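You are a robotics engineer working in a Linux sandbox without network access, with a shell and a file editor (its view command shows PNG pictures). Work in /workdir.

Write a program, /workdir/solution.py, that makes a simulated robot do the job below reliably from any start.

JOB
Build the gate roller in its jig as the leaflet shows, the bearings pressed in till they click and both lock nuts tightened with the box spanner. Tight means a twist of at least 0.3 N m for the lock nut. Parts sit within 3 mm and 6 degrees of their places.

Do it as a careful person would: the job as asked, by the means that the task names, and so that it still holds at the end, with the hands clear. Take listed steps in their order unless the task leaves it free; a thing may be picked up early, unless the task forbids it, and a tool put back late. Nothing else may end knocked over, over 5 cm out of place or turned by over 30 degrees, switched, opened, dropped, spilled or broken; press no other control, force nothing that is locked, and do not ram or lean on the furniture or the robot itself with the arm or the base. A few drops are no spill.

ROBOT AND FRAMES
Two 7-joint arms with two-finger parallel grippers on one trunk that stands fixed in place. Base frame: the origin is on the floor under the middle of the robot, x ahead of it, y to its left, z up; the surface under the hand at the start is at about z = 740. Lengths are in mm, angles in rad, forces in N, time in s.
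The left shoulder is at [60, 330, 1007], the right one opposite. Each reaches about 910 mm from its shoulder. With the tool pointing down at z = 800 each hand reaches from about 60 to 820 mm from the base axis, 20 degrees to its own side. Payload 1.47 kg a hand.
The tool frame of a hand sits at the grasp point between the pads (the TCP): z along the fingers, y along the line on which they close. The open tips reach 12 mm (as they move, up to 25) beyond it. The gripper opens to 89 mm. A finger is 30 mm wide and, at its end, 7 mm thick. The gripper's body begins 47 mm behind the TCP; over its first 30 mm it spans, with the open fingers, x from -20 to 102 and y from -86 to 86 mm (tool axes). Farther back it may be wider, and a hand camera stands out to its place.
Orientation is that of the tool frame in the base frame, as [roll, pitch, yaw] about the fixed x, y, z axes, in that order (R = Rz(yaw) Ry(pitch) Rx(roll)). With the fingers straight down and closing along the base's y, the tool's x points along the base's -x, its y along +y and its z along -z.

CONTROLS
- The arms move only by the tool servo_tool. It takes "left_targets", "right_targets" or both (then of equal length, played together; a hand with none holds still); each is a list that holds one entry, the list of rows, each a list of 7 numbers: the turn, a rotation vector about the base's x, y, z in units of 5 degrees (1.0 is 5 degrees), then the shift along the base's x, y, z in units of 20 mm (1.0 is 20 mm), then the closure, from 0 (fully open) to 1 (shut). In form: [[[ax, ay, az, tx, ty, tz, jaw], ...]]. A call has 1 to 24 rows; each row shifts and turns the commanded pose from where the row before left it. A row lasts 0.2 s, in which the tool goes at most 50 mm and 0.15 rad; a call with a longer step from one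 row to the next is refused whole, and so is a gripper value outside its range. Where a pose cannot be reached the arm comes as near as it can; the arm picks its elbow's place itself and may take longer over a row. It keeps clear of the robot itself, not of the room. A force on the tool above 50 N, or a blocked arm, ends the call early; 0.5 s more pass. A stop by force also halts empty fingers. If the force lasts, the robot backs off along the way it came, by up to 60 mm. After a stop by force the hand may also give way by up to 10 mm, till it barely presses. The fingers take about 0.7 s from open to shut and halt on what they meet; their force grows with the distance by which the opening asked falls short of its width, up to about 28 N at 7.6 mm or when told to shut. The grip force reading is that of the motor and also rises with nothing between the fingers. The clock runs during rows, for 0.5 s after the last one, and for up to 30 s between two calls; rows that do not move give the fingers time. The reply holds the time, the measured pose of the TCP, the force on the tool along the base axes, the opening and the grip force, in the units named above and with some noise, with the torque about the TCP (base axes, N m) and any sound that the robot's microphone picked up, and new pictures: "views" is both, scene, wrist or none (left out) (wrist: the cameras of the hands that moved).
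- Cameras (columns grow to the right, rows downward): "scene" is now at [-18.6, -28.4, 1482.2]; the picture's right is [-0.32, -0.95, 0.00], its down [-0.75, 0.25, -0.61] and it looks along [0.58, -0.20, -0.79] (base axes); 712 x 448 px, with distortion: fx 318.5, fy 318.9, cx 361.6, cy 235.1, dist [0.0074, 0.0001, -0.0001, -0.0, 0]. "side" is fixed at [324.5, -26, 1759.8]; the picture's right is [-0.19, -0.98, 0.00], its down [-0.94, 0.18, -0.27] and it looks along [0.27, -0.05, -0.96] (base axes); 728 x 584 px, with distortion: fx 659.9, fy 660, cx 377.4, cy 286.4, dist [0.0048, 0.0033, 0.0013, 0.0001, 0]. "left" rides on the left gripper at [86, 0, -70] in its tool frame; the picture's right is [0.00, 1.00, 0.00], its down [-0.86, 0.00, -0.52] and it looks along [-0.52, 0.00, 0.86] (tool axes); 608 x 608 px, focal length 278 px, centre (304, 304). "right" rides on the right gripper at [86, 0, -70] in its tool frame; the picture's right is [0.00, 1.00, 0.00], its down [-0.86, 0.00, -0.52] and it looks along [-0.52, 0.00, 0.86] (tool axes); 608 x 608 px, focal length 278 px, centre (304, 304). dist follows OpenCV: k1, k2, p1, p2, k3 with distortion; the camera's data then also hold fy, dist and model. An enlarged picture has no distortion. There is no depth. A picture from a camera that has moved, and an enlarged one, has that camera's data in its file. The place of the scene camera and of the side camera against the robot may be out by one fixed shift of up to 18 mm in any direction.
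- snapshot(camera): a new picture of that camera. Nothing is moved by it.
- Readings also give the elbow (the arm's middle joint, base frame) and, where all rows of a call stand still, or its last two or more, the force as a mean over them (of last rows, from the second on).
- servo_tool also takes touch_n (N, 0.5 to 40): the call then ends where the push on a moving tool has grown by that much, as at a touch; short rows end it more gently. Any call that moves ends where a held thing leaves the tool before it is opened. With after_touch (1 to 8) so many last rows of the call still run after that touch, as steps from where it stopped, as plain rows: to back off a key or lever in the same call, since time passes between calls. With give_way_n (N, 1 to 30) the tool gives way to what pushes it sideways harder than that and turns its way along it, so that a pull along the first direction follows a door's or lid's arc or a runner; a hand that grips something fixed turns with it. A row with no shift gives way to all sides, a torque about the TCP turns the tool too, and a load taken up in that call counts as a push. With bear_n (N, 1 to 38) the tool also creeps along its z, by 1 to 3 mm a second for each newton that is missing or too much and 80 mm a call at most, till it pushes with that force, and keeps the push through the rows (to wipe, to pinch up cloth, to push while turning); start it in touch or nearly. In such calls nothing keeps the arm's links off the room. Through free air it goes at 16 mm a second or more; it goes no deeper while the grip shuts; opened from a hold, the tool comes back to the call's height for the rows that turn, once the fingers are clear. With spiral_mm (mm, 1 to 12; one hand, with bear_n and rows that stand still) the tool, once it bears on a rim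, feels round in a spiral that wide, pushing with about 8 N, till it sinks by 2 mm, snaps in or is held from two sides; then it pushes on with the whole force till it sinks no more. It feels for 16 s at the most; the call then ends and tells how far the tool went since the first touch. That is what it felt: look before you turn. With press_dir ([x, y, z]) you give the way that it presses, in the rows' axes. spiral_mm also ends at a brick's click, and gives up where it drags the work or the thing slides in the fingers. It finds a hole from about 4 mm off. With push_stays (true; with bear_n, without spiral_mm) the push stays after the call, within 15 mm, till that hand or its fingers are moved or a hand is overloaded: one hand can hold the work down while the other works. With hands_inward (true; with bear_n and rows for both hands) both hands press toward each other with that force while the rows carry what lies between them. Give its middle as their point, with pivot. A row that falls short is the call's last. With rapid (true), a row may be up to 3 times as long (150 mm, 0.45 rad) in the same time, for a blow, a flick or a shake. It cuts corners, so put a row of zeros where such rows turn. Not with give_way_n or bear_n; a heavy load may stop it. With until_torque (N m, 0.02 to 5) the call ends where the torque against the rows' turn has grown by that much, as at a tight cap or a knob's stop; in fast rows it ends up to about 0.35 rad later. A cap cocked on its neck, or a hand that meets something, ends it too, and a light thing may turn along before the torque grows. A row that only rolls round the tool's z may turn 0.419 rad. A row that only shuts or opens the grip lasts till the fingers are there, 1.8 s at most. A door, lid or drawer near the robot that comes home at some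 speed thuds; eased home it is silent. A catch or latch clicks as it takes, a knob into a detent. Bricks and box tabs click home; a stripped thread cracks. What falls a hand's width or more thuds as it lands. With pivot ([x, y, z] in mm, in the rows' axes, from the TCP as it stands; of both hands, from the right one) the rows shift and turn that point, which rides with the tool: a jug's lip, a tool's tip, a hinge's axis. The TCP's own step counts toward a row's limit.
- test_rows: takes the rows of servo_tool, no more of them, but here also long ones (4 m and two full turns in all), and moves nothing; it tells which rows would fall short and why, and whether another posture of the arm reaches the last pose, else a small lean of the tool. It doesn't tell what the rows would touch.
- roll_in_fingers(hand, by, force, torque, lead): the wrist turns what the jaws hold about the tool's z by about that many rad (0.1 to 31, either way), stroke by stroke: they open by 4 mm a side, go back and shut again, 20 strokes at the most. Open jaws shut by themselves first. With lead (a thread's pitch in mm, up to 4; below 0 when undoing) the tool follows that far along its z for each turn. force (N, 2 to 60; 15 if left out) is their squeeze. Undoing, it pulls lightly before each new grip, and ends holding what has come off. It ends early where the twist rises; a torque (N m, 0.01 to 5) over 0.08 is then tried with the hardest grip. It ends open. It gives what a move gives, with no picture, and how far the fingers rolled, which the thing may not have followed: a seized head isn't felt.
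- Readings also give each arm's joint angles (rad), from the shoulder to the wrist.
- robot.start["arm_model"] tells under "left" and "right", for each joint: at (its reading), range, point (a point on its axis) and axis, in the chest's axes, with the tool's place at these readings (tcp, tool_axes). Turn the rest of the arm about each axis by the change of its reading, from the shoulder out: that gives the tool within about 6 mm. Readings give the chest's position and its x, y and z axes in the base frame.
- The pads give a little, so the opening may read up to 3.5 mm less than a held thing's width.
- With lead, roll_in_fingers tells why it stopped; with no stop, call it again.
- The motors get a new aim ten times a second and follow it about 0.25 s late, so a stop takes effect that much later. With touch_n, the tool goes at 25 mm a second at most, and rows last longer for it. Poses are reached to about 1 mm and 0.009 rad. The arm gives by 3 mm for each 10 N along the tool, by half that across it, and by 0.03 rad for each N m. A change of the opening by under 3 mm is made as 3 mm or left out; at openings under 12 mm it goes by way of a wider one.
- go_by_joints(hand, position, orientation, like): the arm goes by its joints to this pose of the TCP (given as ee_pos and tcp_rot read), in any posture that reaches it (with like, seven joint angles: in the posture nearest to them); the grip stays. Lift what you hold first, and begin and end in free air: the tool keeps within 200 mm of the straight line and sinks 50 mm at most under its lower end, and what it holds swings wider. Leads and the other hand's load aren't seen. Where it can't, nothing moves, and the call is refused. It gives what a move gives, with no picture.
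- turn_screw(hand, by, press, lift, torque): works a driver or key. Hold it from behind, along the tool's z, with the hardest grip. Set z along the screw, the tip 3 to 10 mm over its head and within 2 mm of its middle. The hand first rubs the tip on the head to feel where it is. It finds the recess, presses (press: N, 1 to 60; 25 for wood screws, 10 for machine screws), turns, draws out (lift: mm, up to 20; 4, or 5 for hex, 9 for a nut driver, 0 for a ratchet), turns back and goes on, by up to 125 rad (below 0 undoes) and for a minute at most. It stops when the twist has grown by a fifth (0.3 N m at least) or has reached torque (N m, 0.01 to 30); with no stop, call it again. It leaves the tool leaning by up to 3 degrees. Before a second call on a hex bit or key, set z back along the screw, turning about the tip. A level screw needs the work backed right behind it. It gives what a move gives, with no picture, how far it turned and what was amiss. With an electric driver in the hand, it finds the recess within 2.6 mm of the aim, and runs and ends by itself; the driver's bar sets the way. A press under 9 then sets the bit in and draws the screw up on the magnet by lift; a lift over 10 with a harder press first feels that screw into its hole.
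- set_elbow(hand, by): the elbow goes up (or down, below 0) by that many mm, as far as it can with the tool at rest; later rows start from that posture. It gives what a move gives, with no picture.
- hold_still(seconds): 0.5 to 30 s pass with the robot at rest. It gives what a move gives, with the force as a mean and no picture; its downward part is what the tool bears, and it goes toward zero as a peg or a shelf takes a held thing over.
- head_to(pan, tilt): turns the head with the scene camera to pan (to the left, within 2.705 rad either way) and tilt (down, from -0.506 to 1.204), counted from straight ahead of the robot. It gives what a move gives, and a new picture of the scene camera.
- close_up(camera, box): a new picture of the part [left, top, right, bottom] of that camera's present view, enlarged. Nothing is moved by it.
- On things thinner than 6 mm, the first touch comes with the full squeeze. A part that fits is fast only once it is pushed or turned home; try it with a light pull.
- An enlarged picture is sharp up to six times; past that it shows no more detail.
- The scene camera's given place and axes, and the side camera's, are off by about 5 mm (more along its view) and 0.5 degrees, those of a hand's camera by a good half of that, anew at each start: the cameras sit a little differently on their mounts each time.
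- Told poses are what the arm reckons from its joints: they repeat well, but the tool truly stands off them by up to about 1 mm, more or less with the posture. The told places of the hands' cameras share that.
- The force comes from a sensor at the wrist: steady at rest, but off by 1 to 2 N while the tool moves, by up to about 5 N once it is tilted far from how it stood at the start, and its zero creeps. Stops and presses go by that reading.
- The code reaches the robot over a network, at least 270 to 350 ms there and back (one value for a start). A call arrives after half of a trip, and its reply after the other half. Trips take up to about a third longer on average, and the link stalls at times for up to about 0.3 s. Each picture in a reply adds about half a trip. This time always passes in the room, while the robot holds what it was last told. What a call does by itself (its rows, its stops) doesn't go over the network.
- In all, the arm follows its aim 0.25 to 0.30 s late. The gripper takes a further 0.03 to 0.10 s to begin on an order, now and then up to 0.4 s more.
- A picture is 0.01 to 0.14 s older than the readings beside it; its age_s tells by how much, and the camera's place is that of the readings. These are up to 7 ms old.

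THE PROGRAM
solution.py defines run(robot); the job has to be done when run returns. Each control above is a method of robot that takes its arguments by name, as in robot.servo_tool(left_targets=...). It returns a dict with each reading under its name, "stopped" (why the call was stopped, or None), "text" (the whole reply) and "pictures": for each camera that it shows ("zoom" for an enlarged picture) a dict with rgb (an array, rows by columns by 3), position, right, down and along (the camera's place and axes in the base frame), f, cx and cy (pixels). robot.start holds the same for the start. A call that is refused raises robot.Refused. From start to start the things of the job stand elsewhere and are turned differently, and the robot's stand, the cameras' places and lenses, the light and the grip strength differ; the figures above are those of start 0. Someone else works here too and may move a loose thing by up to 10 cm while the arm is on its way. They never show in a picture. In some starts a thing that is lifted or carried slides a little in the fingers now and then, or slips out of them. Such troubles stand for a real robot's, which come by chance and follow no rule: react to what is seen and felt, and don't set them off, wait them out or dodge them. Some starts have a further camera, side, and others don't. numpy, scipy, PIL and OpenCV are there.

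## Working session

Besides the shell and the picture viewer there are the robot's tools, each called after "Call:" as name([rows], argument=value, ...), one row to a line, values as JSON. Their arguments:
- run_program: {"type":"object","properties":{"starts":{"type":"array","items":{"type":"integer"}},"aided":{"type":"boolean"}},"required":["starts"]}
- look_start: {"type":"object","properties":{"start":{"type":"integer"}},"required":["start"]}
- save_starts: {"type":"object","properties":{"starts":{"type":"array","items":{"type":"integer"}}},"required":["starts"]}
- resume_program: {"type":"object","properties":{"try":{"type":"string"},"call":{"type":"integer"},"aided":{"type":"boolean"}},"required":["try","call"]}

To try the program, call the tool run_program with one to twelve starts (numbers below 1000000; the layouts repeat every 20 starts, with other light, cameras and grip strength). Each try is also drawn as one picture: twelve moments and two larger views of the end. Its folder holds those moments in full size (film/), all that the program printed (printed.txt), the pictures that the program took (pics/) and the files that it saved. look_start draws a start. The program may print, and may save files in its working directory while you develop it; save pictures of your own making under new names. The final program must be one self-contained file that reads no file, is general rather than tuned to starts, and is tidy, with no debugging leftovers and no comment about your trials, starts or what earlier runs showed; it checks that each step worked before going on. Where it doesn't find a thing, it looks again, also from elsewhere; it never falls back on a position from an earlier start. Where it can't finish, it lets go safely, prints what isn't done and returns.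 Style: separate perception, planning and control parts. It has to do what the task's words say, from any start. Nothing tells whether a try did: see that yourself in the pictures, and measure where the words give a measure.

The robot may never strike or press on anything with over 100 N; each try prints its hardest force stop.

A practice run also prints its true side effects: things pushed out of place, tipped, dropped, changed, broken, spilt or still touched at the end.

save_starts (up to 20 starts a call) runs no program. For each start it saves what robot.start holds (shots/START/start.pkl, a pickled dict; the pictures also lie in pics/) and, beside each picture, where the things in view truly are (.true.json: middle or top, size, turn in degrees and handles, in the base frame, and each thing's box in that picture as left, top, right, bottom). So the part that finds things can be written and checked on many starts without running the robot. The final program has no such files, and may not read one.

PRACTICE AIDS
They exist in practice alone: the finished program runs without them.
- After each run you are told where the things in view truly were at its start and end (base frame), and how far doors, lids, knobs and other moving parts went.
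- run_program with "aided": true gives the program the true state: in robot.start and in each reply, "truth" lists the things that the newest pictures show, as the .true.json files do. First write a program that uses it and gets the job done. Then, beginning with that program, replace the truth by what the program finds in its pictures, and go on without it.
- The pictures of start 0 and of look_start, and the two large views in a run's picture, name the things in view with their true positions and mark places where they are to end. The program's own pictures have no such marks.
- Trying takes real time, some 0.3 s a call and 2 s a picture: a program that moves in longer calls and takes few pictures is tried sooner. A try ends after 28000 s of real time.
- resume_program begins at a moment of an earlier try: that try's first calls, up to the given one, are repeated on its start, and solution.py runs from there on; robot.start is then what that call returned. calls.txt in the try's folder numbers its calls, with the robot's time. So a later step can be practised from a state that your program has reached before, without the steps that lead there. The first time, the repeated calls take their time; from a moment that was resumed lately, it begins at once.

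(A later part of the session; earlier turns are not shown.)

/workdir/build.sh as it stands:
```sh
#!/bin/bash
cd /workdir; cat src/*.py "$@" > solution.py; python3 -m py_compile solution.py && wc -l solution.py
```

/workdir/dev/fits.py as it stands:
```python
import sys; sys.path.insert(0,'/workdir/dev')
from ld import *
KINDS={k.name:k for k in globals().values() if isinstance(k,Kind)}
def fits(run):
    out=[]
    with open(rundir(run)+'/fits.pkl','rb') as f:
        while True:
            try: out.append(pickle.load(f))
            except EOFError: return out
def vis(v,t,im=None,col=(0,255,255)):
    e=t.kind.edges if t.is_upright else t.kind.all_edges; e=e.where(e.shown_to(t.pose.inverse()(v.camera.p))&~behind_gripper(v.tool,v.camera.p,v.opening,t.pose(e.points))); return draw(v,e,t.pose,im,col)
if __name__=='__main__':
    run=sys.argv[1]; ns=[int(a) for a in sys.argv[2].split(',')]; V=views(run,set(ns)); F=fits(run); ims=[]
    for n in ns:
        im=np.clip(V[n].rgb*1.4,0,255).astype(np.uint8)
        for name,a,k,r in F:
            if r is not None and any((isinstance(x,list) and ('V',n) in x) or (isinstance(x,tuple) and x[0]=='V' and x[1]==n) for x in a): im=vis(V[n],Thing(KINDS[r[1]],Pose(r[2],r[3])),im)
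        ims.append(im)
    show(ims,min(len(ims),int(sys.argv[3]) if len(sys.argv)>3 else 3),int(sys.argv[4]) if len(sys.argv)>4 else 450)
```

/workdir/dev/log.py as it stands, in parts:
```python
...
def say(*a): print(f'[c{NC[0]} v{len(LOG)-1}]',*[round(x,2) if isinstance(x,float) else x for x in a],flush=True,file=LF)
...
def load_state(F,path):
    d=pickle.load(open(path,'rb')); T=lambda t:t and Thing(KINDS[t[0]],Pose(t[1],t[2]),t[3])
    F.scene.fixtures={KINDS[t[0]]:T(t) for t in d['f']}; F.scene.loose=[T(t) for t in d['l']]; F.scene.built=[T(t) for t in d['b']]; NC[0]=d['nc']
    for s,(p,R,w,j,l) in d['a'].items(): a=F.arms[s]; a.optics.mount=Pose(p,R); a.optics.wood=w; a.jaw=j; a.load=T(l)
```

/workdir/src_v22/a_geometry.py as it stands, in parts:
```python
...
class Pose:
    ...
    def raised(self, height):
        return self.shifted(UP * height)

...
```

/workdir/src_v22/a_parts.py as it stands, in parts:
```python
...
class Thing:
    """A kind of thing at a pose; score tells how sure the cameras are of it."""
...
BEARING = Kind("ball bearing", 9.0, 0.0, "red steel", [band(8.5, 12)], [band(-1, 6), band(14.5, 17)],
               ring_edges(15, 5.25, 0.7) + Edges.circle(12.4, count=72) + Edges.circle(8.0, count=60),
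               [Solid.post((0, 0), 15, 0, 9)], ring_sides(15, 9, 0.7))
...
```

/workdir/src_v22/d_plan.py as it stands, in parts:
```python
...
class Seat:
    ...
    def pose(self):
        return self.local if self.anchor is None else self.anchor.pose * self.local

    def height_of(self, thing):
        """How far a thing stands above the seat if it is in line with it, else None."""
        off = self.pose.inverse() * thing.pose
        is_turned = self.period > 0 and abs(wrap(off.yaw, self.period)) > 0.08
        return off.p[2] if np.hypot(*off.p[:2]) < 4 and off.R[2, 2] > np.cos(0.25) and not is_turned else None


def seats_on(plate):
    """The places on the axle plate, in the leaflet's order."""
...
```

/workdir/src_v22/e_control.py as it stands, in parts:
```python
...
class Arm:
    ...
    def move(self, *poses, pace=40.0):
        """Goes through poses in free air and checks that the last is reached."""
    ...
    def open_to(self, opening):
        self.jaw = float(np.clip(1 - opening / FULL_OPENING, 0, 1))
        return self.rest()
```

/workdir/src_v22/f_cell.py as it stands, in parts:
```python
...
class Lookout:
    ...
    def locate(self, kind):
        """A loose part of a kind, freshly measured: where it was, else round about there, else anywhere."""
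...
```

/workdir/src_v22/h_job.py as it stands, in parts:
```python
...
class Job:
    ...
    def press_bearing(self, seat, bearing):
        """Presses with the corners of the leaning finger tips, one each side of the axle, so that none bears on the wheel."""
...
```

```bash
cd /workdir && grep -n "DONE\|SETBACK\|press\|height\|heard" runs/022_start214/log.txt | cut -c1-220 | sed -n 1,70p; cat runs/022_start214/printed.txt | tail -5; ls runs/022_start214
```

```text
24:[c44 v19] height None
34:[c67 v24] height -0.12
35:[c67 v24] DONE build in the axle plate
38:[c70 v25] height None
49:[c88 v29] height 0.39
50:[c88 v29] DONE build in the brass spacer
53:[c92 v30] height None
62:[c109 v34] height 0.33
63:[c109 v34] DONE build in the brass spacer
66:[c112 v35] height None
75:[c134 v39] height 0.35
76:[c134 v39] DONE build in the grooved wheel
79:[c138 v40] height None
88:[c156 v44] height -0.14
89:[c156 v44] DONE build in the grooved wheel
92:[c159 v45] height None
101:[c178 v49] height 1.26
103:[c185 v49] press touch [ 0.63 -0.01  1.28] 13.5
104:[c190 v49]   > servo_tool {} None {'heard': 'snap'} <[600.4  42.1 817.5] y-28.0 t20.9> [-4.8  3.3 18.6] [ 0.05  0.19 -0.02] 13.5
105:[c190 v49] pressed True [-4.8  3.3 18.6] [ -2.67   1.62 -15.  ] [ 0.63 -0.01  0.18]
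106:[c192 v49] DONE build in the ball bearing
109:[c196 v50] height None
116:[c208 v53] SETBACK the ball bearing does not sit in the fingers as it should
125:[c256 v73] height None
134:[c280 v77] height 0.16
136:[c286 v77] press touch [ 0.52  0.13 -0.12] 12.3
137:[c303 v77] pressed False [-3.1 -1.9 43.3] [-11.35  -6.55 -36.  ] [-0.18  0.23 -0.22]
138:[c305 v77] SETBACK the bearing did not click
140:[c308 v78] height 0.22
142:[c313 v78] press touch [ 0.03 -0.04 -0.22] 12.3
143:[c330 v78] pressed False [-3.4 -2.2 43.5] [-11.6   -7.22 -36.  ] [-0.97 -0.34 -0.32]
144:[c332 v78] SETBACK the bearing did not click
146:[c335 v79] height 0.24
148:[c340 v79] press touch [ 0.17  0.59 -0.12] 12.3
149:[c357 v79] pressed False [-3.4 -2.1 43.1] [-11.25  -6.88 -36.  ] [-0.43  0.59 -0.62]
150:[c359 v79] SETBACK the bearing did not click
152:[c362 v80] height 0.22
154:[c365 v80] press touch [ 0.38 -0.4  -0.22] 12.3
155:[c382 v80] pressed False [-3.5 -1.9 43.4] [-11.15  -7.38 -36.  ] [-0.52 -0.5  -0.42]
156:[c384 v80] SETBACK the bearing did not click
158:[c387 v81] height 0.21
160:[c392 v81] press touch [ 0.65  0.06 -0.32] 12.3
161:[c410 v81] pressed False [-3.4 -2.6 45.6] [-12.12  -7.05 -37.5 ] [-0.25 -0.14 -0.22]
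162:[c412 v81] SETBACK the bearing did not click
164:[c415 v82] height 0.14
166:[c422 v82] press touch [ 0.67  0.08 -0.42] 12.3
167:[c440 v82] pressed False [-3.6 -2.4 45.4] [-11.97  -6.47 -37.5 ] [ 0.27  0.08 -0.42]
168:[c442 v82] SETBACK the bearing did not click
170:[c445 v83] height 0.24
172:[c451 v83] press touch [ 0.29 -0.08 -0.22] 12.3
174:[c469 v83] pressed False [-2.1 -1.   2.6] [0. 0. 0.] [-0.41 -0.68  0.08]
177:[c471 v83] SETBACK the bearing did not click
181:[c474 v84] height 0.07
186:[c478 v84] press touch [ 0.69  0.58 -0.12] 12.3
204:[c495 v84] pressed False [-3.4 -2.  43. ] [-11.33  -6.73 -36.  ] [-0.21  0.28 -0.22]
207:[c497 v84] SETBACK the bearing did not click
211:[c500 v85] height 0.28
216:[c504 v85] press touch [-0.27  0.4  -0.32] 12.3
234:[c521 v85] pressed False [-3.2 -1.9 43.2] [-11.57  -6.77 -36.  ] [-0.97 -0.1  -0.62]
237:[c523 v85] SETBACK the bearing did not click
241:[c526 v86] height 0.13
247:[c531 v86] press touch [ 0.26  0.22 -0.22] 12.3
265:[c548 v86] pressed False [-3.8 -1.9 43.1] [-11.78  -7.   -36.  ] [-0.34 -0.18 -0.52]
268:[c550 v86] SETBACK the bearing did not click
272:[c553 v87] height 0.11
280:[c560 v87] press touch [-0.29  0.69 -0.42] 12.3
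298:[c577 v87] pressed False [-3.3 -1.8 43.1] [-11.6   -6.52 -36.  ] [-0.79  0.79 -0.32]
301:[c579 v87] SETBACK the bearing did not click
305:[c582 v88] height 0.3
311:[c587 v88] press touch [ 0.17 -0.65 -0.32] 12.3
Setback: the bearing did not click
Setback: the bearing did not click
Setback: the bearing did not click
Stopped: several attempts did not help.
Not done: build in the ball bearing, build in the brass spacer, build in the brass spacer, build in the stem block, build in the cover plate, build in the lock nut, build in the lock nut, tighten the first lock nut, tighten the second lock nut, put the spanner back, check the work.
calls.txt
film
film.png
fits.pkl
joints.txt
log.txt
pics
printed.txt
solution.py
state_11.pkl
state_12.pkl
state_13.pkl
state_14.pkl
state_15.pkl
state_16.pkl
views.pkl
```

```bash
cd /workdir && grep -h "pressed\|press touch" runs/022_start2{09,11,12,15,20,21}/log.txt | cut -c1-200; tail -30 runs/022_start210/log.txt | cut -c1-250
```

```text
[c202 v49] press touch [ 0.21 -0.27  0.92] 12.4
[c213 v49] pressed True [-2.3  1.1 32.2] [ -8.3    4.43 -27.  ] [-0.09 -0.17 -0.28]
[c248 v54] press touch [0.48 0.19 1.32] 13.3
[c252 v54] pressed True [-2.3 -2.9 14.4] [ -2.15  -0.6  -12.  ] [-0.02  0.49  0.42]
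[c197 v49] press touch [-0.05  0.12  0.87] 13.6
[c201 v49] pressed True [-3.1  1.3 13.9] [ -1.35   0.75 -12.  ] [ 0.55 -0.28 -0.13]
[c227 v54] press touch [-0.08  0.16 12.57] 12.8
[c236 v55] press touch [0.66 0.2  0.77] 12.8
[c242 v55] pressed True [-3.4 -1.3 21.2] [ -3.2   -1.57 -18.  ] [ 0.66 -0.   -0.33]
[c187 v49] press touch [-0.19 -0.49  0.55] 12.4
[c193 v49] pressed True [-2.3  0.7 20.4] [ -4.23   1.67 -18.  ] [-0.19 -0.29 -0.35]
[c223 v54] press touch [-0.32  0.01  0.75] 12.4
[c229 v54] pressed True [-3.3  2.  18.6] [ -3.83   1.93 -18.  ] [-0.52 -0.09 -0.35]
[c212 v56] press touch [-0.11  0.16  0.76] 12.8
[c216 v56] pressed True [-2.6  1.3 17.4] [ -1.92   0.65 -12.  ] [ 0.39  0.16 -0.44]
[c249 v61] press touch [0.59 0.15 0.66] 12.8
[c255 v61] pressed True [-4.   2.1 24. ] [ -2.88   1.38 -18.  ] [ 1.49 -0.15 -0.54]
[c246 v70] press touch [ 0.51 -0.01  7.84] 13.6
[c252 v70] press touch [ 0.31 -0.11  1.74] 13.6
[c257 v70] pressed True [-4.2  1.7 17.8] [ -2.7    1.12 -15.  ] [0.41 0.09 0.74]
[c292 v75] press touch [-0.01  0.25  0.84] 13.2
[c298 v75] pressed True [-3.1 -1.4 19.1] [ -4.28  -2.02 -18.  ] [-0.41  0.35 -0.26]
[c205 v52] press touch [ 0.23 -0.37  5.78] 13.2
[c211 v52] press touch [ 0.03 -0.47  0.88] 13.2
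[c220 v52] pressed True [-4.   1.4 30.6] [ -7.55   2.23 -24.  ] [-0.27 -0.47 -0.32]
[c248 v57] press touch [ 0.51 -0.26  0.88] 13.2
[c254 v57] pressed True [-4.6  3.4 23. ] [ -3.88   1.73 -18.  ] [ 0.21  0.04 -0.32]
[c234 v68] inspect <ball bearing [ 915.14 -130.36  749.  ] y0.0 t0.0 s0.91> <ball bearing [ 915.43 -130.68  748.92] y0.0 t0.0 s0.91>
[c234 v68] height None
[c234 v68] None
[c234 v68] handy None
[c234 v68] shove None
[c234 v68] SETBACK there is no way to take the ball bearing
[c237 v69] inspect <ball bearing [ 915.43 -130.68  748.92] y0.0 t0.0 s0.91> <ball bearing [ 915.24 -130.53  748.86] y-0.0 t0.0 s0.91>
[c237 v69] height None
[c237 v69] None
[c237 v69] handy None
[c237 v69] shove None
[c237 v69] SETBACK there is no way to take the ball bearing
[c240 v70] inspect <ball bearing [ 915.24 -130.53  748.86] y-0.0 t0.0 s0.91> <ball bearing [ 915.33 -130.44  748.98] y-0.0 t0.0 s0.91>
[c240 v70] height None
[c240 v70] None
[c240 v70] handy None
[c240 v70] shove None
[c240 v70] SETBACK there is no way to take the ball bearing
[c243 v71] inspect <ball bearing [ 915.33 -130.44  748.98] y-0.0 t0.0 s0.91> <ball bearing [ 915.24 -130.39  749.02] y0.0 t0.0 s0.91>
[c243 v71] height None
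[c243 v71] None
[c243 v71] handy None
[c243 v71] shove None
[c243 v71] SETBACK there is no way to take the ball bearing
[c246 v72] inspect <ball bearing [ 915.24 -130.39  749.02] y0.0 t0.0 s0.91> <ball bearing [ 915.23 -130.42  748.99] y-0.0 t0.0 s0.91>
[c246 v72] height None
[c246 v72] None
[c246 v72] handy None
[c246 v72] shove None
[c246 v72] SETBACK there is no way to take the ball bearing
```

```bash
cd /workdir && sed -n 117,137p runs/022_start214/log.txt | cut -c1-260; grep -n "" runs/022_start214/calls.txt | sed -n 330,372p | cut -c1-200
```

```text
[c209 v53]   > servo_tool {'touch_n': 14} stopped in row 1 (right hand): the held thing left the tool  <[594.4 -44.8 858.7] y30.6 t3.2> [-0.1 -0.5  0. ] [ 0.08 -0.01 -0.01] 0.0
[c209 v53] aside <[399.17  49.2  769.91] y48.2 t2.9> <ball bearing [ 0.08  0.12 20.94] y15.4 t177.1 s1.00>
[c211 v53] set [ 0.73  0.4  -3.01]
[c217 v54] inspect <ball bearing [400.58  50.28 745.98] y32.8 t0.5 s1.00> None
[c225 v58] new []
[c225 v58] spots []
[c254 v72] new [<box spanner [548.94 388.3  856.  ] y0.0 t0.0 s0.99>, <axle plate [712. 237. 760.] y92.6 t0.0 s0.98>, <ball bearing [ 732.  -147.2  749. ] y0.0 t0.0 s0.96>, <stem block [380.8 185.4 767. ] y10.3 t0.0 s0.91>, <lock nut [ 706.4 -214.4  764. ] y0.
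[c256 v73] inspect <ball bearing [ 732.  -147.2  749. ] y0.0 t0.0 s0.96> <ball bearing [ 731.89 -147.45  748.97] y0.0 t0.0 s0.92>
[c256 v73] height None
[c256 v73] <grip right w30 <[-0.   0.  19.2] y75.0 t0.0> lean 0.0 c2.26 goal <[594.85 -44.   794.98] y-45.0 t0.0>>
[c259 v74] hover 0.87 [-0.18  0.22  0.  ]
[c264 v74] down [ 0.5   0.33 -0.67]
[c265 v74] shut 29.7 [ 0.2 -0.1  0. ]
[c268 v75] aim 0.95 [-0.01 -0.29  0.  ]
[c270 v76] in hand 0.9 [-1.05  0.04 18.82] [-0.63  0.55 -0.01] [-0.  0.  0.] 29.7
[c276 v76] slide [ 0.02 -0.29 -0.2 ] 28.8 [-1.2 -1.   3.5]
[c280 v77] inspect <ball bearing [594.83 -44.59 794.78] y-44.7 t0.1 s1.00> <ball bearing [594.98 -44.84 788.94] y0.0 t1.6 s0.81>
[c280 v77] height 0.16
[c286 v77]   > servo_tool {'touch_n': 4} stopped in row 23 (right hand): the force on the tool changed by as much as was asked  <[600.4 -42.1 817.2] y28.1 t20.1> [-0.4 -0.4  0.4] [ 0.03 -0.05 -0.01] 12.3
[c286 v77] press touch [ 0.52  0.13 -0.12] 12.3
[c303 v77] pressed False [-3.1 -1.9 43.3] [-11.35  -6.55 -36.  ] [-0.18  0.23 -0.22]
330:330 728.0 s servo_tool
331:331 729.9 s servo_tool
332:332 731.5 s servo_tool
333:333 733.8 s servo_tool
334:334 735.7 s servo_tool
335:335 736.0 s close_up
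336:336 737.8 s servo_tool
337:337 739.7 s servo_tool
338:338 741.2 s servo_tool
339:339 742.6 s servo_tool
340:340 748.3 s servo_tool
341:341 749.6 s servo_tool
342:342 750.9 s servo_tool
343:343 752.2 s servo_tool
344:344 753.5 s servo_tool
345:345 754.8 s servo_tool
346:346 756.2 s servo_tool
347:347 757.5 s servo_tool
348:348 758.8 s servo_tool
349:349 760.0 s servo_tool
350:350 761.3 s servo_tool
351:351 762.6 s servo_tool
352:352 763.9 s servo_tool
353:353 765.1 s servo_tool
354:354 766.4 s servo_tool
355:355 767.7 s servo_tool
356:356 769.0 s servo_tool
357:357 770.2 s servo_tool
358:358 772.1 s servo_tool
359:359 773.8 s servo_tool
360:360 776.1 s servo_tool
361:361 778.0 s servo_tool
362:362 778.4 s close_up
363:363 780.2 s servo_tool
364:364 782.1 s servo_tool
365:365 787.7 s servo_tool
366:366 788.9 s servo_tool
367:367 790.2 s servo_tool
368:368 791.5 s servo_tool
369:369 792.7 s servo_tool
370:370 794.0 s servo_tool
371:371 795.2 s servo_tool
372:372 796.5 s servo_tool
```

```bash
cd /workdir && sed -n 172,200p runs/022_start214/log.txt | cut -c1-260; cat dev/p1.py | head -40
```

```text
[c451 v83] press touch [ 0.29 -0.08 -0.22] 12.3
[c469 v83]   > servo_tool {} stopped in row 2 (right hand): the arm was blocked (hand on something outside) {'stops so far': 1} <[599.6 -42.6 817.4] y28.1 t22.1> [-2.1 -1.   2.6] [ 0.03 -0.01 -0.02] 12.3
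[c469 v83] pressed False [-2.1 -1.   2.6] [0. 0. 0.] [-0.41 -0.68  0.08]
[c470 v83]   > servo_tool {} None {'stops so far': 1} <[599.8 -42.4 817.4] y28.2 t22.3> [-0.5 -0.4  2.4] [ 0.06 -0.04 -0.02] 12.3
[c471 v83]   > servo_tool {} None {'stops so far': 1} <[600.2 -41.5 854.1] y28.2 t19.9> [ 0.3  0.1 -0.4] [ 0.03  0.02 -0.01] 12.3
[c471 v83] SETBACK the bearing did not click
[c472 v83]   > servo_tool {'touch_n': 14} None {'stops so far': 1} <[600.1 -41.9 884.9] y28.2 t20.0> [-0.1 -0.2 -0.4] [ 0.05 -0.04 -0.03] 12.3
[c473 v83]   > servo_tool {} None {'stops so far': 1} <[528.1 -80.7 882.7] y28.1 t0.2> [-0.2  0.1 -0.5] [ 0.01 -0.02 -0.02] 12.3
[c474 v84] inspect <ball bearing [595.11 -44.54 789.02] y-0.0 t0.0 s0.80> <ball bearing [595.31 -44.59 788.86] y0.0 t0.0 s0.82>
[c474 v84] height 0.07
[c475 v84]   > servo_tool {} None {'stops so far': 1} <[528.2 -80.6 882.6] y28.1 t0.2> [-0.3 -0.1 -0.5] [ 0.02 -0.03 -0.02] 12.3
[c476 v84]   > servo_tool {} None {'stops so far': 1} <[599.8 -42.1 851.6] y28.0 t19.8> [-0.1 -0.1 -0.4] [ 0.04 -0.04 -0.02] 12.3
[c477 v84]   > servo_tool {} None {'stops so far': 1} <[600.  -41.8 851. ] y27.9 t20.2> [-0.3  0.  -0.3] [ 0.03 -0.07 -0.03] 12.3
[c478 v84]   > servo_tool {'touch_n': 4} stopped in row 23 (right hand): the force on the tool changed by as much as was asked {'stops so far': 1} <[600.9 -41.4 817.2] y27.9 t20.1> [-0.5 -0.3  0.3] [ 0.03 -0.05 -0.03] 12.3
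[c478 v84] press touch [ 0.69  0.58 -0.12] 12.3
[c479 v84]   > servo_tool {} None {'stops so far': 1} <[601.  -41.3 817.2] y27.9 t20.2> [-1.9 -1.1  4.3] [-0.02 -0.01 -0.03] 12.3
[c480 v84]   > servo_tool {} None {'stops so far': 1} <[601.  -41.4 817.2] y27.9 t20.4> [-2.1 -0.7  7.9] [-0.07  0.02 -0.04] 12.3
[c481 v84]   > servo_tool {} None {'stops so far': 1} <[601.  -41.3 817.1] y27.9 t20.4> [-4.2 -2.  12.6] [-0.11  0.12 -0.03] 12.3
[c482 v84]   > servo_tool {} None {'stops so far': 1} <[600.9 -41.2 817.1] y28.0 t20.5> [-4.  -2.1 15.7] [-0.03  0.15 -0.01] 12.3
[c483 v84]   > servo_tool {} None {'stops so far': 1} <[600.9 -41.2 817.1] y28.0 t20.6> [-4.5 -2.9 19.4] [-0.07  0.19 -0.01] 12.3
[c484 v84]   > servo_tool {} None {'stops so far': 1} <[600.7 -41.2 817.1] y28.0 t20.9> [-4.4 -2.8 22.8] [-0.06  0.2  -0.01] 12.3
[c485 v84]   > servo_tool {} None {'stops so far': 1} <[600.6 -41.3 817.1] y28.0 t21.2> [-4.  -2.3 26.3] [-0.07  0.2  -0.02] 12.3
[c486 v84]   > servo_tool {} None {'stops so far': 1} <[600.6 -41.4 817.1] y28.0 t21.3> [-3.8 -1.4 27.1] [-0.04  0.19 -0.03] 12.9
[c487 v84]   > servo_tool {} None {'stops so far': 1} <[600.5 -41.4 817.1] y28.0 t21.4> [-3.3 -1.5 29.4] [-0.07  0.2  -0.02] 12.9
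[c488 v84]   > servo_tool {} None {'stops so far': 1} <[600.4 -41.4 817.1] y28.0 t21.6> [-2.2 -1.9 30.3] [-0.04  0.2  -0.01] 12.9
[c489 v84]   > servo_tool {} None {'stops so far': 1} <[600.4 -41.4 817.1] y28.0 t21.7> [-3.2 -1.5 32.6] [-0.05  0.19 -0.03] 12.9
[c490 v84]   > servo_tool {} None {'stops so far': 1} <[600.3 -41.6 817.1] y28.0 t21.9> [-2.3 -1.5 33.2] [-0.07  0.18 -0.02] 12.9
[c491 v84]   > servo_tool {} None {'stops so far': 1} <[600.2 -41.7 817.1] y28.0 t22.0> [-3.3 -1.1 35.9] [-0.09  0.2  -0.03] 12.9
[c492 v84]   > servo_tool {} None {'stops so far': 1} <[600.1 -41.7 817.1] y28.0 t22.1> [-2.5 -1.5 36.6] [-0.04  0.16 -0.02] 12.9
import sys; sys.path.insert(0,'/workdir/dev')
from fits import *
import re,time
Thing.__repr__=lambda t:f"<{t.kind.name} {t.pose.p} y{np.degrees(t.pose.yaw):.1f} t{np.degrees(t.pose.tilt):.1f} s{t.score:.2f}>"
Pose.__repr__=lambda t:f"<{t.p} y{np.degrees(t.yaw):.1f} t{np.degrees(t.tilt):.1f}>"
Grip.__repr__=lambda g:f"<grip {g.side} w{g.handle.width} {g.tool} lean {g.lean} c{g.cost:.2f} goal {g.goal}>"
def state(path):
    d=pickle.load(open(path,'rb')); T=lambda t:t and Thing(KINDS[t[0]],Pose(t[1],t[2]),t[3]); s=Scene()
    s.fixtures={KINDS[t[0]]:T(t) for t in d['f']}; s.loose=[T(t) for t in d['l']]; s.built=[T(t) for t in d['b']]; return s
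def from_log(run):
    s=Scene()
    for l in open(run+'/log.txt'):
        m=re.match(r'\[c\d+ v13\] <([a-z ]+) \[(.*)\] y(\S+)',l)
        if m:
            t=Thing(KINDS[m[1]],Pose.level([float(x) for x in m[2].split()],np.radians(float(m[3]))))
            if t.kind in BOARDS+(LEAFLET,): s.fixtures[t.kind]=t
            else: s.loose.append(t)
    return s
def last(run,kind):
    r=[f[3] for f in fits(run) if f[0]=='measure' and f[3] and f[3][1]==kind.name][-1]; return Thing(kind,Pose(r[2],r[3]))
def swap(s,t):
    s.loose=[o for o in s.loose if not(o.kind is t.kind and flat_distance(o.pose.p,t.pose.p)<20)]+[t]
def trial(s,t):
    t0=time.time(); g=grip_for_bench(s,t,sorted(SIGNS,key=lambda x:x!=nearest_side(t.pose.p))); t1=time.time()
    if g is None: print(t,None,round(t1-t0,1)); return
    s.loose.remove(t); h=bench_pose(s,g.side,Thing(t.kind,g.tool.inverse()),g.handle.width)
    print(t,g,'take',t.pose*g.tool,'put',h,'->',h and h*g.tool.inverse(),h and (h*g.tool.inverse()).R[2,2].round(2),round(t1-t0,1),round(time.time()-t1,1))
if __name__=='__main__':
    r='/workdir/runs/017_start203'; s=state(r+'/state_11.pkl'); t=last(r,NUT); swap(s,t)
    t0=time.time(); print(grip_for_seat(s,t,seats_on(s.built[0])[-1],['right','left'],True),time.time()-t0); trial(s,t)
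    r='/workdir/runs/017_start204'; s=from_log(r); t=last(r,PLATE); swap(s,t)
    t0=time.time(); print(grip_for_seat(s,t,Seat(PLATE,s.fixtures[JIG],Pose([0,0,19]),8,2*np.pi),['right','left']),time.time()-t0); trial(s,t)
```

```bash
cd /workdir && sed -n 1,23p runs/022_start214/log.txt | cut -c1-200; sed -n 106,124p runs/022_start214/log.txt | cut -c1-700; grep -n "" runs/022_start214/calls.txt | sed -n 255,266p
```

```text
[c16 v6] left [ 2.01 -2.75  0.17] 0.29
[c31 v13] right [-1.31  1.12  3.32] 0.22
[c31 v13] <leaflet [832.   0. 741.] y-90.1 t0.0 s0.75>
[c31 v13] <jig [580.32  -0.5  751.97] y-90.0 t0.0 s0.54>
[c31 v13] <plate rack [665.6  239.47 751.68] y90.0 t0.0 s0.45>
[c31 v13] <nut stand [ 720.04 -225.24  751.64] y-90.0 t0.0 s0.60>
[c31 v13] <spanner stand [550.69 389.31 751.45] y179.9 t0.0 s0.31>
[c31 v13] <box spanner [552.37 390.02 856.  ] y0.0 t0.0 s1.00>
[c31 v13] <axle plate [712. 237. 760.] y92.6 t0.0 s0.98>
[c31 v13] <axle plate [727.  51. 760.] y96.2 t0.0 s0.92>
[c31 v13] <ball bearing [433.6 -18.4 749. ] y0.0 t0.0 s0.87>
[c31 v13] <ball bearing [733.6 -57.6 749. ] y0.0 t0.0 s0.75>
[c31 v13] <grooved wheel [ 642.24 -253.12  758.  ] y0.0 t0.0 s0.91>
[c31 v13] <grooved wheel [ 572.8  -355.04  758.  ] y0.0 t0.0 s0.90>
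[c31 v13] <stem block [382.6 185.4 767. ] y12.8 t0.0 s0.86>
[c31 v13] <lock nut [ 720.8 -250.4  764. ] y0.0 t0.0 s0.81>
[c31 v13] <lock nut [ 707.2 -215.2  764. ] y0.0 t0.0 s0.79>
[c31 v13] <brass spacer [799.2 -17.6 749. ] y0.0 t0.0 s0.94>
[c31 v13] <brass spacer [ 573.6 -225.6  749. ] y0.0 t0.0 s0.91>
[c31 v13] <brass spacer [424.  -94.4 749. ] y0.0 t0.0 s0.84>
[c35 v15] <jig [580.18   0.17 751.78] y-90.0 t0.0 s0.64>
[c40 v17] inspect <axle plate [712. 237. 760.] y92.6 t0.0 s0.98> <cover plate [709.79 236.88 768.18] y-87.9 t0.4 s0.62>
[c44 v19] inspect <axle plate [727.  51. 760.] y96.2 t0.0 s0.92> <axle plate [728.47  51.09 752.04] y-83.5 t1.5 s0.66>
[c192 v49] DONE build in the ball bearing
[c193 v49] STATE 11
[c196 v50] inspect <ball bearing [733.6 -57.6 749. ] y0.0 t0.0 s0.75> <ball bearing [733.6  -57.6  748.69] y0.0 t0.0 s0.93>
[c196 v50] height None
[c196 v50] <grip right w30 <[-1.2  -0.32 20.27] y15.0 t2.9> lean 0.05 c2.88 goal <[594.81 -44.41 794.98] y15.0 t0.0>>
[c199 v51] hover 0.9 [ 0.13  0.22 -0.  ]
[c202 v51] down [ 0.47 -0.3   0.14]
[c203 v51] shut 29.7 [-0.6 -0.1  0.9]
[c206 v52] aim 0.94 [ 0.04  0.41 -0.  ]
[c208 v53] in hand 0.09 [ 0.36  1.38 20.76] [ 0.28  1.26 -0.18] [0.01 0.   0.  ] 28.8
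[c208 v53] SETBACK the ball bearing does not sit in the fingers as it should
[c209 v53]   > servo_tool {'touch_n': 14} stopped in row 1 (right hand): the held thing left the tool  <[594.4 -44.8 858.7] y30.6 t3.2> [-0.1 -0.5  0. ] [ 0.08 -0.01 -0.01] 0.0
[c209 v53] aside <[399.17  49.2  769.91] y48.2 t2.9> <ball bearing [ 0.08  0.12 20.94] y15.4 t177.1 s1.00>
[c211 v53] set [ 0.73  0.4  -3.01]
[c217 v54] inspect <ball bearing [400.58  50.28 745.98] y32.8 t0.5 s1.00> None
[c225 v58] new []
[c225 v58] spots []
[c254 v72] new [<box spanner [548.94 388.3  856.  ] y0.0 t0.0 s0.99>, <axle plate [712. 237. 760.] y92.6 t0.0 s0.98>, <ball bearing [ 732.  -147.2  749. ] y0.0 t0.0 s0.96>, <stem block [380.8 185.4 767. ] y10.3 t0.0 s0.91>, <lock nut [ 706.4 -214.4  764. ] y0.0 t0.0 s0.74>, <lock nut [ 720.  -248.8  764. ] y0.0 t0.0 s0.63>, <brass spacer [722.4   4.  749. ] y0.0 t0.0 s0.88>, <brass spacer [425.6 -94.4 749. ] y0.0 t0.0 s0.62>]
[c256 v73] inspect <ball bearing [ 732.  -147.2  749. ] y0.0 t0.0 s0.96> <ball bearing [ 731.89 -147.45  748.97] y0.0 t0.0 s0.92>
255:255 600.2 s servo_tool
256:256 600.6 s close_up
257:257 607.9 s servo_tool
258:258 611.1 s servo_tool
259:259 611.5 s close_up
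260:260 613.2 s servo_tool
261:261 614.6 s servo_tool
262:262 616.2 s servo_tool
263:263 617.7 s servo_tool
264:264 621.5 s servo_tool
265:265 622.8 s servo_tool
266:266 625.1 s servo_tool
```

```bash
cd /workdir; sed -n 90,103p runs/022_start214/log.txt | cut -c1-200; cat dev/r2.py; sed -n 1,60p dev/d2.py
```

```text
[c157 v44] STATE 12
[c159 v45] inspect <ball bearing [433.6 -18.4 749. ] y0.0 t0.0 s0.87> <ball bearing [433.73 -18.   749.01] y-0.0 t0.0 s0.93>
[c159 v45] height None
[c159 v45] <grip right w30 <[-0.   0.  19.2] y45.0 t0.0> lean 0.0 c2.10 goal <[594.74  45.47 794.98] y-15.0 t0.0>>
[c162 v46] hover 0.89 [ 0.04  0.28 -0.  ]
[c164 v46] down [-0.16  0.41 -0.41]
[c165 v46] shut 29.1 [-0.2 -0.3  0.3]
[c168 v47] aim 0.95 [ 0.11  0.12 -0.  ]
[c170 v48] in hand 0.9 [-0.82  0.08 18.9 ] [-0.63 -0.37 -0.09] [0. 0. 0.] 29.1
[c173 v48] slide [ 0.44 -0.42 -0.47] 28.8 [-1.7 -1.4  3.3]
[c178 v49] inspect <ball bearing [595.23  45.23 794.51] y-14.8 t0.3 s1.00> <ball bearing [594.87  44.72 790.04] y-0.0 t1.3 s0.80>
[c178 v49] height 1.26
[c185 v49]   > servo_tool {'touch_n': 4} stopped in row 21 (left hand): the force on the tool changed by as much as was asked  <[600.4  42.1 818.6] y-28.0 t20.2> [-0.1  0.6  0.2] [-0.1  -0.03 -0.02] 1
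[c185 v49] press touch [ 0.63 -0.01  1.28] 13.5
def run(robot):
    J=Job(robot); load_state(J.cell,'/workdir/runs/015_start29/state_12.pkl')
    seats=seats_on(J.scene.built[0])
    VERB[0]=True
    J.finish(seats[-2:],J.scene.built[-2:])

# trial: lay parts on their sides, then let the program right them
def run(robot):
    global setting_down
    job=Job(robot); cell,scene,look,H=job.cell,job.scene,job.lookout,job.handler
    rng=np.random.default_rng(int(abs(robot.start['left_ee_pos'][0])*1000+robot.start['pictures']['scene']['f']*1000))
    cell.unfold(); look.first_survey()
    def tumble(t,target):
        gs=grips_in_reach(scene,t,job.sides_for(t),lambda l:0 if abs(l-target)<.02 else np.inf)
        if t.kind in (BLOCK,SPANNER) and rng.random()<.7: gs.sort(key=lambda g:g.handle.cost==0)
        g=next((g for g in gs if can_take(scene,t,g,1.0)),None)
        if g is None: return False
        arm=H.pick(t,g); part=arm.load.pose(part_points(t.kind)); hand=np.vstack([gripper_points(round(g.opening),0.0)[0],part])
        for _ in range(999):
            spot=np.array([rng.uniform(400,700),rng.uniform(-330,330),740.])
            pose=Pose(R=tool_axes(bearing_from_shoulder(arm.side,spot)+rng.uniform(-2,2),1.2)); pose=pose.shifted(spot-[*pose(part).mean(axis=0)[:2],pose(hand)[:,2].min()-2])
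            if scene.clearance(pose(hand),bench=False)>20 and reaches(arm.side,pose,pose.raised(60)) and 600>flat_distance(spot,SHOULDERS[arm.side])>480: break
        cell.travel(arm,pose.raised(15)); arm.feel((pose,2.0),touch=5); H.let_go(arm,50,10); cell.use(None)
        h=scene.loose[0]; h.pose=Pose([*h.pose(h.kind.middle)[:2]+rng.normal(0,15,2),740+h.kind.height]); return True
    def right(kind):
        t=look.locate(kind)
        if t.pose.R[2,2]>.98: return t
        job.make_handy(t)
    for kind in rng.permutation([SPANNER,NUT,NUT,SPACER,BEARING,WHEEL,BLOCK]):
        try:
            say('==== TRIAL',kind.name)
            t=look.locate(kind)
            if not tumble(t,-.4): job.make_handy(t); tumble(look.locate(kind),-.4)
            if kind in (NUT,WHEEL) and rng.random()<.5: tumble(look.locate(kind),-1.9)
            say('==== RIGHTING'); say('==== OK',job.persist(right,kind))
        except job.setbacks as e:
            say('==== FAILED',e); job.free_hands()
MOST_MOVES=6
```

```bash
cd /workdir && cat > dev/r5.py <<'E'

def run(robot):
    J=Job(robot); load_state(J.cell,'/workdir/runs/022_start214/state_12.pkl')
    arm=J.cell.arms['right']; arm.jaw=1.0
    def truth():
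        r=robot.snapshot(camera='scene')
        say('keys',[k for k in r if not k.startswith(('left','right'))], r['text'][-200:])
        say([ (t.get('name'),t.get('middle') or t.get('top')) for t in r['truth'] if 'bearing' in str(t.get('name')) or 'wheel' in str(t.get('name'))])
    truth()
    arm.move(arm.pose.raised(DROP),pace=3.0)
    arm.open_to(38); truth(); arm.move(arm.pose.raised(50),pace=10.0); truth()
    seat=seats_on(J.scene.built[0])[4]
    J.scene.loose.insert(0,Thing(BEARING,seat.pose))
    t=J.lookout.locate(BEARING); say('height',seat.height_of(t))
    try: J.press_bearing(seat,t)
    except Trouble as e: say(e)
    truth()
DROP=18
E
./build.sh dev/log.py dev/r5.py
```

```text
2217 solution.py
```

Call:
resume_program(try="022_start214", call=173, aided=true)

```text
start 214: the program ran to its end; ended at 456 s after 25 calls; force stops 0; side effects: none; picture: runs/023_start214/film.png
truly, at the start (base frame, mm): axle plate middle [728.0, 52.0, 769.0], turned -84.0 degrees; stem block middle [383.0, 170.0, 754.0], turned 12.0 degrees; cover plate middle [709.0, 237.0, 766.0], turned -88.0 degrees; grooved wheel middle [643.0, -255.0, 749.0], turned 98.0 degrees; brass spacer middle [799.0, -18.0, 744.0], turned 15.0 degrees; grooved wheel middle [572.0, -356.0, 749.0], turned -46.0 degrees; brass spacer middle [573.0, -225.0, 744.0], turned -111.0 degrees; brass spacer middle [423.0, -94.0, 744.0], turned 44.0 degrees; ball bearing middle [433.0, -18.0, 744.0], turned -152.0 degrees; lock nut middle [707.0, -215.0, 756.0], turned -88.0 degrees; ball bearing middle [733.0, -57.0, 744.0], turned 84.0 degrees; lock nut middle [720.0, -250.0, 764.0], turned -90.0 degrees; box spanner middle [550.0, 390.0, 808.0], turned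 0.0 degrees
truly, at the end (base frame, mm): axle plate middle [581.0, 1.0, 787.0], turned -90.0 degrees; stem block middle [383.0, 170.0, 754.0], turned 12.0 degrees; cover plate middle [709.0, 237.0, 766.0], turned -88.0 degrees; grooved wheel middle [595.0, 45.0, 780.0], turned 128.0 degrees; brass spacer middle [595.0, 46.0, 775.0], turned 6.0 degrees; grooved wheel middle [595.0, -45.0, 780.0], turned 60.0 degrees; brass spacer middle [595.0, -44.0, 775.0], turned -95.0 degrees; brass spacer middle [423.0, -94.0, 744.0], turned 44.0 degrees; ball bearing middle [595.0, 45.0, 784.0], turned -163.0 degrees; lock nut middle [707.0, -215.0, 756.0], turned -88.0 degrees; ball bearing middle [733.0, -57.0, 744.0], turned 84.0 degrees; lock nut middle [720.0, -250.0, 764.0], turned -90.0 degrees; roller leaflet middle [929.0, 0.0, 873.0], turned -90.0 degrees; box spanner middle [550.0, 390.0, 808.0], turned 0.0 degrees
```

```bash
cd /workdir && cut -c1-420 runs/023_start214/log.txt
```

```text
[c157 v-1] keys ['stopped', 'text', 'taken', 'truth', 'pictures'] taken
[c157 v-1] [('grooved wheel', None), ('grooved wheel', None), ('ball bearing', None), ('ball bearing', None)]
[c159 v-1] keys ['stopped', 'text', 'taken', 'truth', 'pictures'] taken
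[c159 v-1] [('grooved wheel', None), ('grooved wheel', None), ('ball bearing', None), ('ball bearing', None)]
[c160 v-1] keys ['stopped', 'text', 'taken', 'truth', 'pictures'] taken
[c160 v-1] [('grooved wheel', None), ('grooved wheel', None), ('ball bearing', None), ('ball bearing', None)]
[c163 v0] inspect <ball bearing [594.74  45.47 788.78] y-90.0 t0.0 s1.00> <ball bearing [594.57  44.62 789.87] y-0.0 t0.0 s0.80>
[c163 v0] height 1.08
[c170 v0]   > servo_tool {'touch_n': 4} stopped in row 21 (left hand): the force on the tool changed by as much as was asked  <[599.6  42.1 818.7] y-28.1 t20.4> [-0.1  0.6 -0.1] [-0.11 -0.04 -0.03] 13.5
[c170 v0] press touch [0.14 0.1  1.38] 13.5
[c176 v0]   > servo_tool {} None {'heard': 'snap'} <[599.5  42.4 817.7] y-28.0 t21.3> [-4.2  2.4 21.4] [-0.03  0.16 -0.03] 13.5
[c176 v0] pressed True [-4.2  2.4 21.4] [ -3.7    2.15 -18.  ] [0.04 0.4  0.38]
[c178 v0] keys ['stopped', 'text', 'taken', 'truth', 'pictures'] taken
[c178 v0] [('grooved wheel', None), ('grooved wheel', None), ('ball bearing', None), ('ball bearing', None)]
```

```bash
cd /workdir && grep -H "SETBACK" runs/01[78]*/log.txt runs/022*/log.txt | grep -v "did not click\|no way" | cut -c1-150 | head -40; grep -c "pressed True" runs/01[3-8]*/log.txt runs/022*/log.txt | awk -F: '{s+=$2} END {print s}'; sed -n 77,89p runs/022_start214/log.txt | cut -c1-200; grep "^20[5-9] \|^27[0-9] " runs/022_start214/joints.txt | cut -c1-130
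```

```text
runs/017_start200/log.txt:[c74 v26] SETBACK the right arm was stopped: stopped in row 12 (right hand): the held thing left the tool; the commanded pos
runs/017_start200/log.txt:[c311 v79] SETBACK no brass spacer is to be found
runs/017_start200/log.txt:[c344 v94] SETBACK no brass spacer is to be found
runs/017_start200/log.txt:[c377 v109] SETBACK no brass spacer is to be found
runs/017_start200/log.txt:[c410 v124] SETBACK no brass spacer is to be found
runs/017_start200/log.txt:[c443 v139] SETBACK no brass spacer is to be found
runs/017_start200/log.txt:[c476 v154] SETBACK no brass spacer is to be found
runs/017_start200/log.txt:[c509 v169] SETBACK no brass spacer is to be found
runs/017_start200/log.txt:[c542 v184] SETBACK no brass spacer is to be found
runs/017_start200/log.txt:[c575 v199] SETBACK no brass spacer is to be found
runs/017_start200/log.txt:[c608 v214] SETBACK no brass spacer is to be found
runs/017_start200/log.txt:[c641 v229] SETBACK no brass spacer is to be found
runs/017_start200/log.txt:[c674 v244] SETBACK no brass spacer is to be found
runs/017_start201/log.txt:[c339 v79] SETBACK the right arm was stopped: stopped in row 4 (right hand): the held thing left the tool; the commanded pos
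runs/017_start201/log.txt:[c439 v110] SETBACK no lock nut is to be found
runs/017_start201/log.txt:[c470 v124] SETBACK no lock nut is to be found
runs/017_start201/log.txt:[c501 v138] SETBACK no lock nut is to be found
runs/017_start201/log.txt:[c532 v152] SETBACK no lock nut is to be found
runs/017_start201/log.txt:[c563 v166] SETBACK no lock nut is to be found
runs/017_start201/log.txt:[c594 v180] SETBACK no lock nut is to be found
runs/017_start201/log.txt:[c625 v194] SETBACK no lock nut is to be found
runs/017_start201/log.txt:[c656 v208] SETBACK no lock nut is to be found
runs/017_start201/log.txt:[c687 v222] SETBACK no lock nut is to be found
runs/017_start201/log.txt:[c718 v236] SETBACK no lock nut is to be found
runs/017_start201/log.txt:[c749 v250] SETBACK no lock nut is to be found
runs/017_start201/log.txt:[c780 v264] SETBACK no lock nut is to be found
runs/017_start202/log.txt:[c444 v92] SETBACK the fingers missed the lock nut
runs/017_start203/log.txt:[c105 v31] SETBACK the brass spacer is no longer where it was
runs/017_start206/log.txt:[c97 v31] SETBACK the brass spacer is no longer where it was
runs/017_start207/log.txt:[c202 v49] SETBACK the press on the bearing was stopped
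runs/017_start207/log.txt:[c229 v50] SETBACK the press on the bearing was stopped
runs/017_start207/log.txt:[c256 v51] SETBACK the press on the bearing was stopped
runs/017_start207/log.txt:[c284 v52] SETBACK the press on the bearing was stopped
runs/017_start207/log.txt:[c340 v54] SETBACK the press on the bearing was stopped
runs/017_start207/log.txt:[c364 v55] SETBACK the press on the bearing was stopped
runs/017_start207/log.txt:[c388 v56] SETBACK the press on the bearing was stopped
runs/017_start207/log.txt:[c413 v57] SETBACK the press on the bearing was stopped
runs/017_start207/log.txt:[c471 v59] SETBACK the press on the bearing was stopped
runs/017_start213/log.txt:[c191 v50] SETBACK the right arm was stopped: stopped in row 1 (right hand): the arm was blocked; the commanded pose is now 
runs/017_start213/log.txt:[c195 v50] SETBACK the right arm was stopped: stopped in row 1 (right hand): the force on the tool passed its limit at 67 N 
45
[c135 v39] STATE 13
[c138 v40] inspect <grooved wheel [ 572.8  -355.04  758.  ] y0.0 t0.0 s0.90> <grooved wheel [ 572.6  -356.43  757.78] y0.0 t0.7 s0.82>
[c138 v40] height None
[c138 v40] <grip right w56 <[0. 0. 5.] y-60.0 t0.0> lean 0.0 c0.61 goal <[594.8  -44.28 788.78] y105.0 t0.0>>
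[c141 v41] hover 0.71 [-0.43  0.26 -0.  ]
[c142 v41] down [0.52 0.22 0.52]
[c143 v41] shut 54.0 [ 0.2 -0.5  0.3]
[c146 v42] aim 0.91 [-0.1  -0.26  0.  ]
[c148 v43] in hand 0.79 [0.03 0.05 5.59] [ 0.4  -0.22 -0.04] [-0.01  0.01  0.  ] 54.0
[c152 v43] slide [0.5  0.19 0.03] 44.0 [-0.9  0.3  1.2]
[c156 v44] inspect <grooved wheel [595.2  -44.36 788.81] y105.3 t0.1 s1.00> <grooved wheel [595.37 -44.78 788.64] y0.0 t0.0 s0.88>
[c156 v44] height -0.14
[c156 v44] DONE build in the grooved wheel
205 r servo [ 0.34  0.31  0.16  1.99 -0.06  0.79  0.  ] <[532.9 -79.8 857.1] y30.0 t3.1> [ 188.9 -276.  1270. ]
207 r servo [ 0.37  0.53  0.15  1.66 -0.09  0.9   0.01] <[594.9 -44.5 858.8] y30.6 t3.3> [ 237.1 -254.  1234. ]
209 r servo [ 0.36  0.53  0.15  1.66 -0.09  0.9   0.01] <[594.4 -44.8 858.7] y30.6 t3.2> [ 237.1 -254.  1234. ]
271 r servo [ 0.23  0.61  0.33  1.58 -0.21  0.99  0.1 ] <[595.8 -44.5 846.7] y29.8 t0.4> [ 259.  -265.8 1219. ]
272 r servo [ 0.23  0.61  0.33  1.58 -0.21  0.99  0.09] <[595.  -43.1 847. ] y30.2 t0.4> [ 259.  -265.8 1219. ]
273 r servo [ 0.23  0.61  0.33  1.58 -0.21  0.99  0.1 ] <[596.4 -44.2 846.9] y29.7 t0.4> [ 259.  -265.8 1219. ]
274 r servo [ 0.23  0.61  0.32  1.58 -0.21  0.99  0.1 ] <[596.3 -43.1 846.8] y29.7 t0.4> [ 259.  -265.8 1219. ]
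275 r servo [ 0.23  0.6   0.32  1.59 -0.22  0.98  0.09] <[595.7 -44.2 846.5] y30.2 t0.3> [ 257.9 -266.  1220.1]
276 r servo [ 0.24  0.66  0.31  1.61 -0.23  0.92  0.1 ] <[595.8 -44.1 813.6] y30.2 t0.3> [ 268.1 -262.9 1209. ]
277 r servo [ 0.24  0.66  0.31  1.61 -0.23  0.92  0.1 ] <[595.7 -44.2 813.6] y30.2 t0.4> [ 268.1 -262.9 1209. ]
278 r servo [ 0.23  0.59  0.33  1.58 -0.21  1.    0.09] <[595.  -44.2 853.7] y30.2 t0.4> [ 255.9 -267.1 1222.1]
279 r servo [ 0.17  0.3   0.35  1.92 -0.13  0.95  0.09] <[527.4 -80.7 889.3] y27.9 t0.1> [ 188.  -290.1 1273.1]
```

```bash
cd /workdir && for r in runs/018* runs/022*; do awk -v r=$r '/DONE/{d=$0} /SETBACK/ && !/did not click|no way|to be found/{print r, substr($0,1,110), " | after", substr(d,1,50)}' $r/log.txt; done | cut -c6-200 | head -20; sed -n 203,212p runs/022_start214/calls.txt; cat dev/fits.py | head -50
```

```text
018_start200 [c74 v26] SETBACK the brass spacer is no longer where it was  | after 
018_start200 [c394 v95] SETBACK the left arm was stopped: stopped in row 8 (left hand): the held thing left the tool; the c  | after 
018_start200 [c416 v102] SETBACK the cover plate did not come along  | after 
018_start200 [c740 v156] SETBACK the left arm was stopped: stopped in row 11 (left hand): the held thing left the tool; the  | after 
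018_start201 [c472 v103] SETBACK the left arm was stopped: stopped in row 15 (left hand): the held thing left the tool; the  | after 
018_start203 [c293 v66] SETBACK the stem block is no longer where it was  | after 
018_start213 [c53 v20] SETBACK the axle plate did not come along  | after 
022_start210 [c151 v41] SETBACK the right arm was stopped: stopped in row 8 (right hand): the held thing left the tool; the  | after [c139 v39] DONE build in the grooved wheel
022_start211 [c227 v54] SETBACK the fingers do not get down to the bearing  | after [c203 v49] DONE build in the ball bearing
022_start211 [c251 v57] SETBACK the brass spacer is no longer where it was  | after [c244 v55] DONE build in the ball bearing
022_start212 [c338 v79] SETBACK the right arm was stopped: stopped in row 9 (right hand): the held thing left the tool; the  | after [c325 v76] DONE build in the cover plate
022_start214 [c208 v53] SETBACK the ball bearing does not sit in the fingers as it should  | after [c192 v49] DONE build in the ball bearing
022_start215 [c70 v26] SETBACK the brass spacer is no longer where it was  | after [c63 v24] DONE build in the axle plate
022_start220 [c206 v60] SETBACK the right arm was stopped: stopped in row 8 (right hand): the held thing left the tool; the  | after [c196 v58] DONE build in the grooved wheel
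022_start220 [c432 v103] SETBACK the right arm was stopped: stopped in row 7 (right hand): the held thing left the tool; th  | after [c413 v97] DONE build in the cover plate
022_start220 [c459 v113] SETBACK the lock nut has slipped  | after [c413 v97] DONE build in the cover plate
203 483.4 s servo_tool
204 485.6 s servo_tool
205 489.8 s servo_tool
206 490.1 s close_up
207 492.5 s servo_tool
208 492.8 s close_up
209 493.8 s servo_tool
210 498.1 s servo_tool
211 501.8 s servo_tool
212 503.2 s servo_tool
import sys; sys.path.insert(0,'/workdir/dev')
from ld import *
KINDS={k.name:k for k in globals().values() if isinstance(k,Kind)}
def fits(run):
    out=[]
    with open(rundir(run)+'/fits.pkl','rb') as f:
        while True:
            try: out.append(pickle.load(f))
            except EOFError: return out
def vis(v,t,im=None,col=(0,255,255)):
    e=t.kind.edges if t.is_upright else t.kind.all_edges; e=e.where(e.shown_to(t.pose.inverse()(v.camera.p))&~behind_gripper(v.tool,v.camera.p,v.opening,t.pose(e.points))); return draw(v,e,t.pose,im,col)
if __name__=='__main__':
    run=sys.argv[1]; ns=[int(a) for a in sys.argv[2].split(',')]; V=views(run,set(ns)); F=fits(run); ims=[]
    for n in ns:
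        im=np.clip(V[n].rgb*1.4,0,255).astype(np.uint8)
        for name,a,k,r in F:
            if r is not None and any((isinstance(x,list) and ('V',n) in x) or (isinstance(x,tuple) and x[0]=='V' and x[1]==n) for x in a): im=vis(V[n],Thing(KINDS[r[1]],Pose(r[2],r[3])),im)
        ims.append(im)
    show(ims,min(len(ims),int(sys.argv[3]) if len(sys.argv)>3 else 3),int(sys.argv[4]) if len(sys.argv)>4 else 450)
```

```bash
cd /workdir && python3 dev/fits.py runs/022_start214 52,53,75,77 4 380
```

```text
(no output)
```

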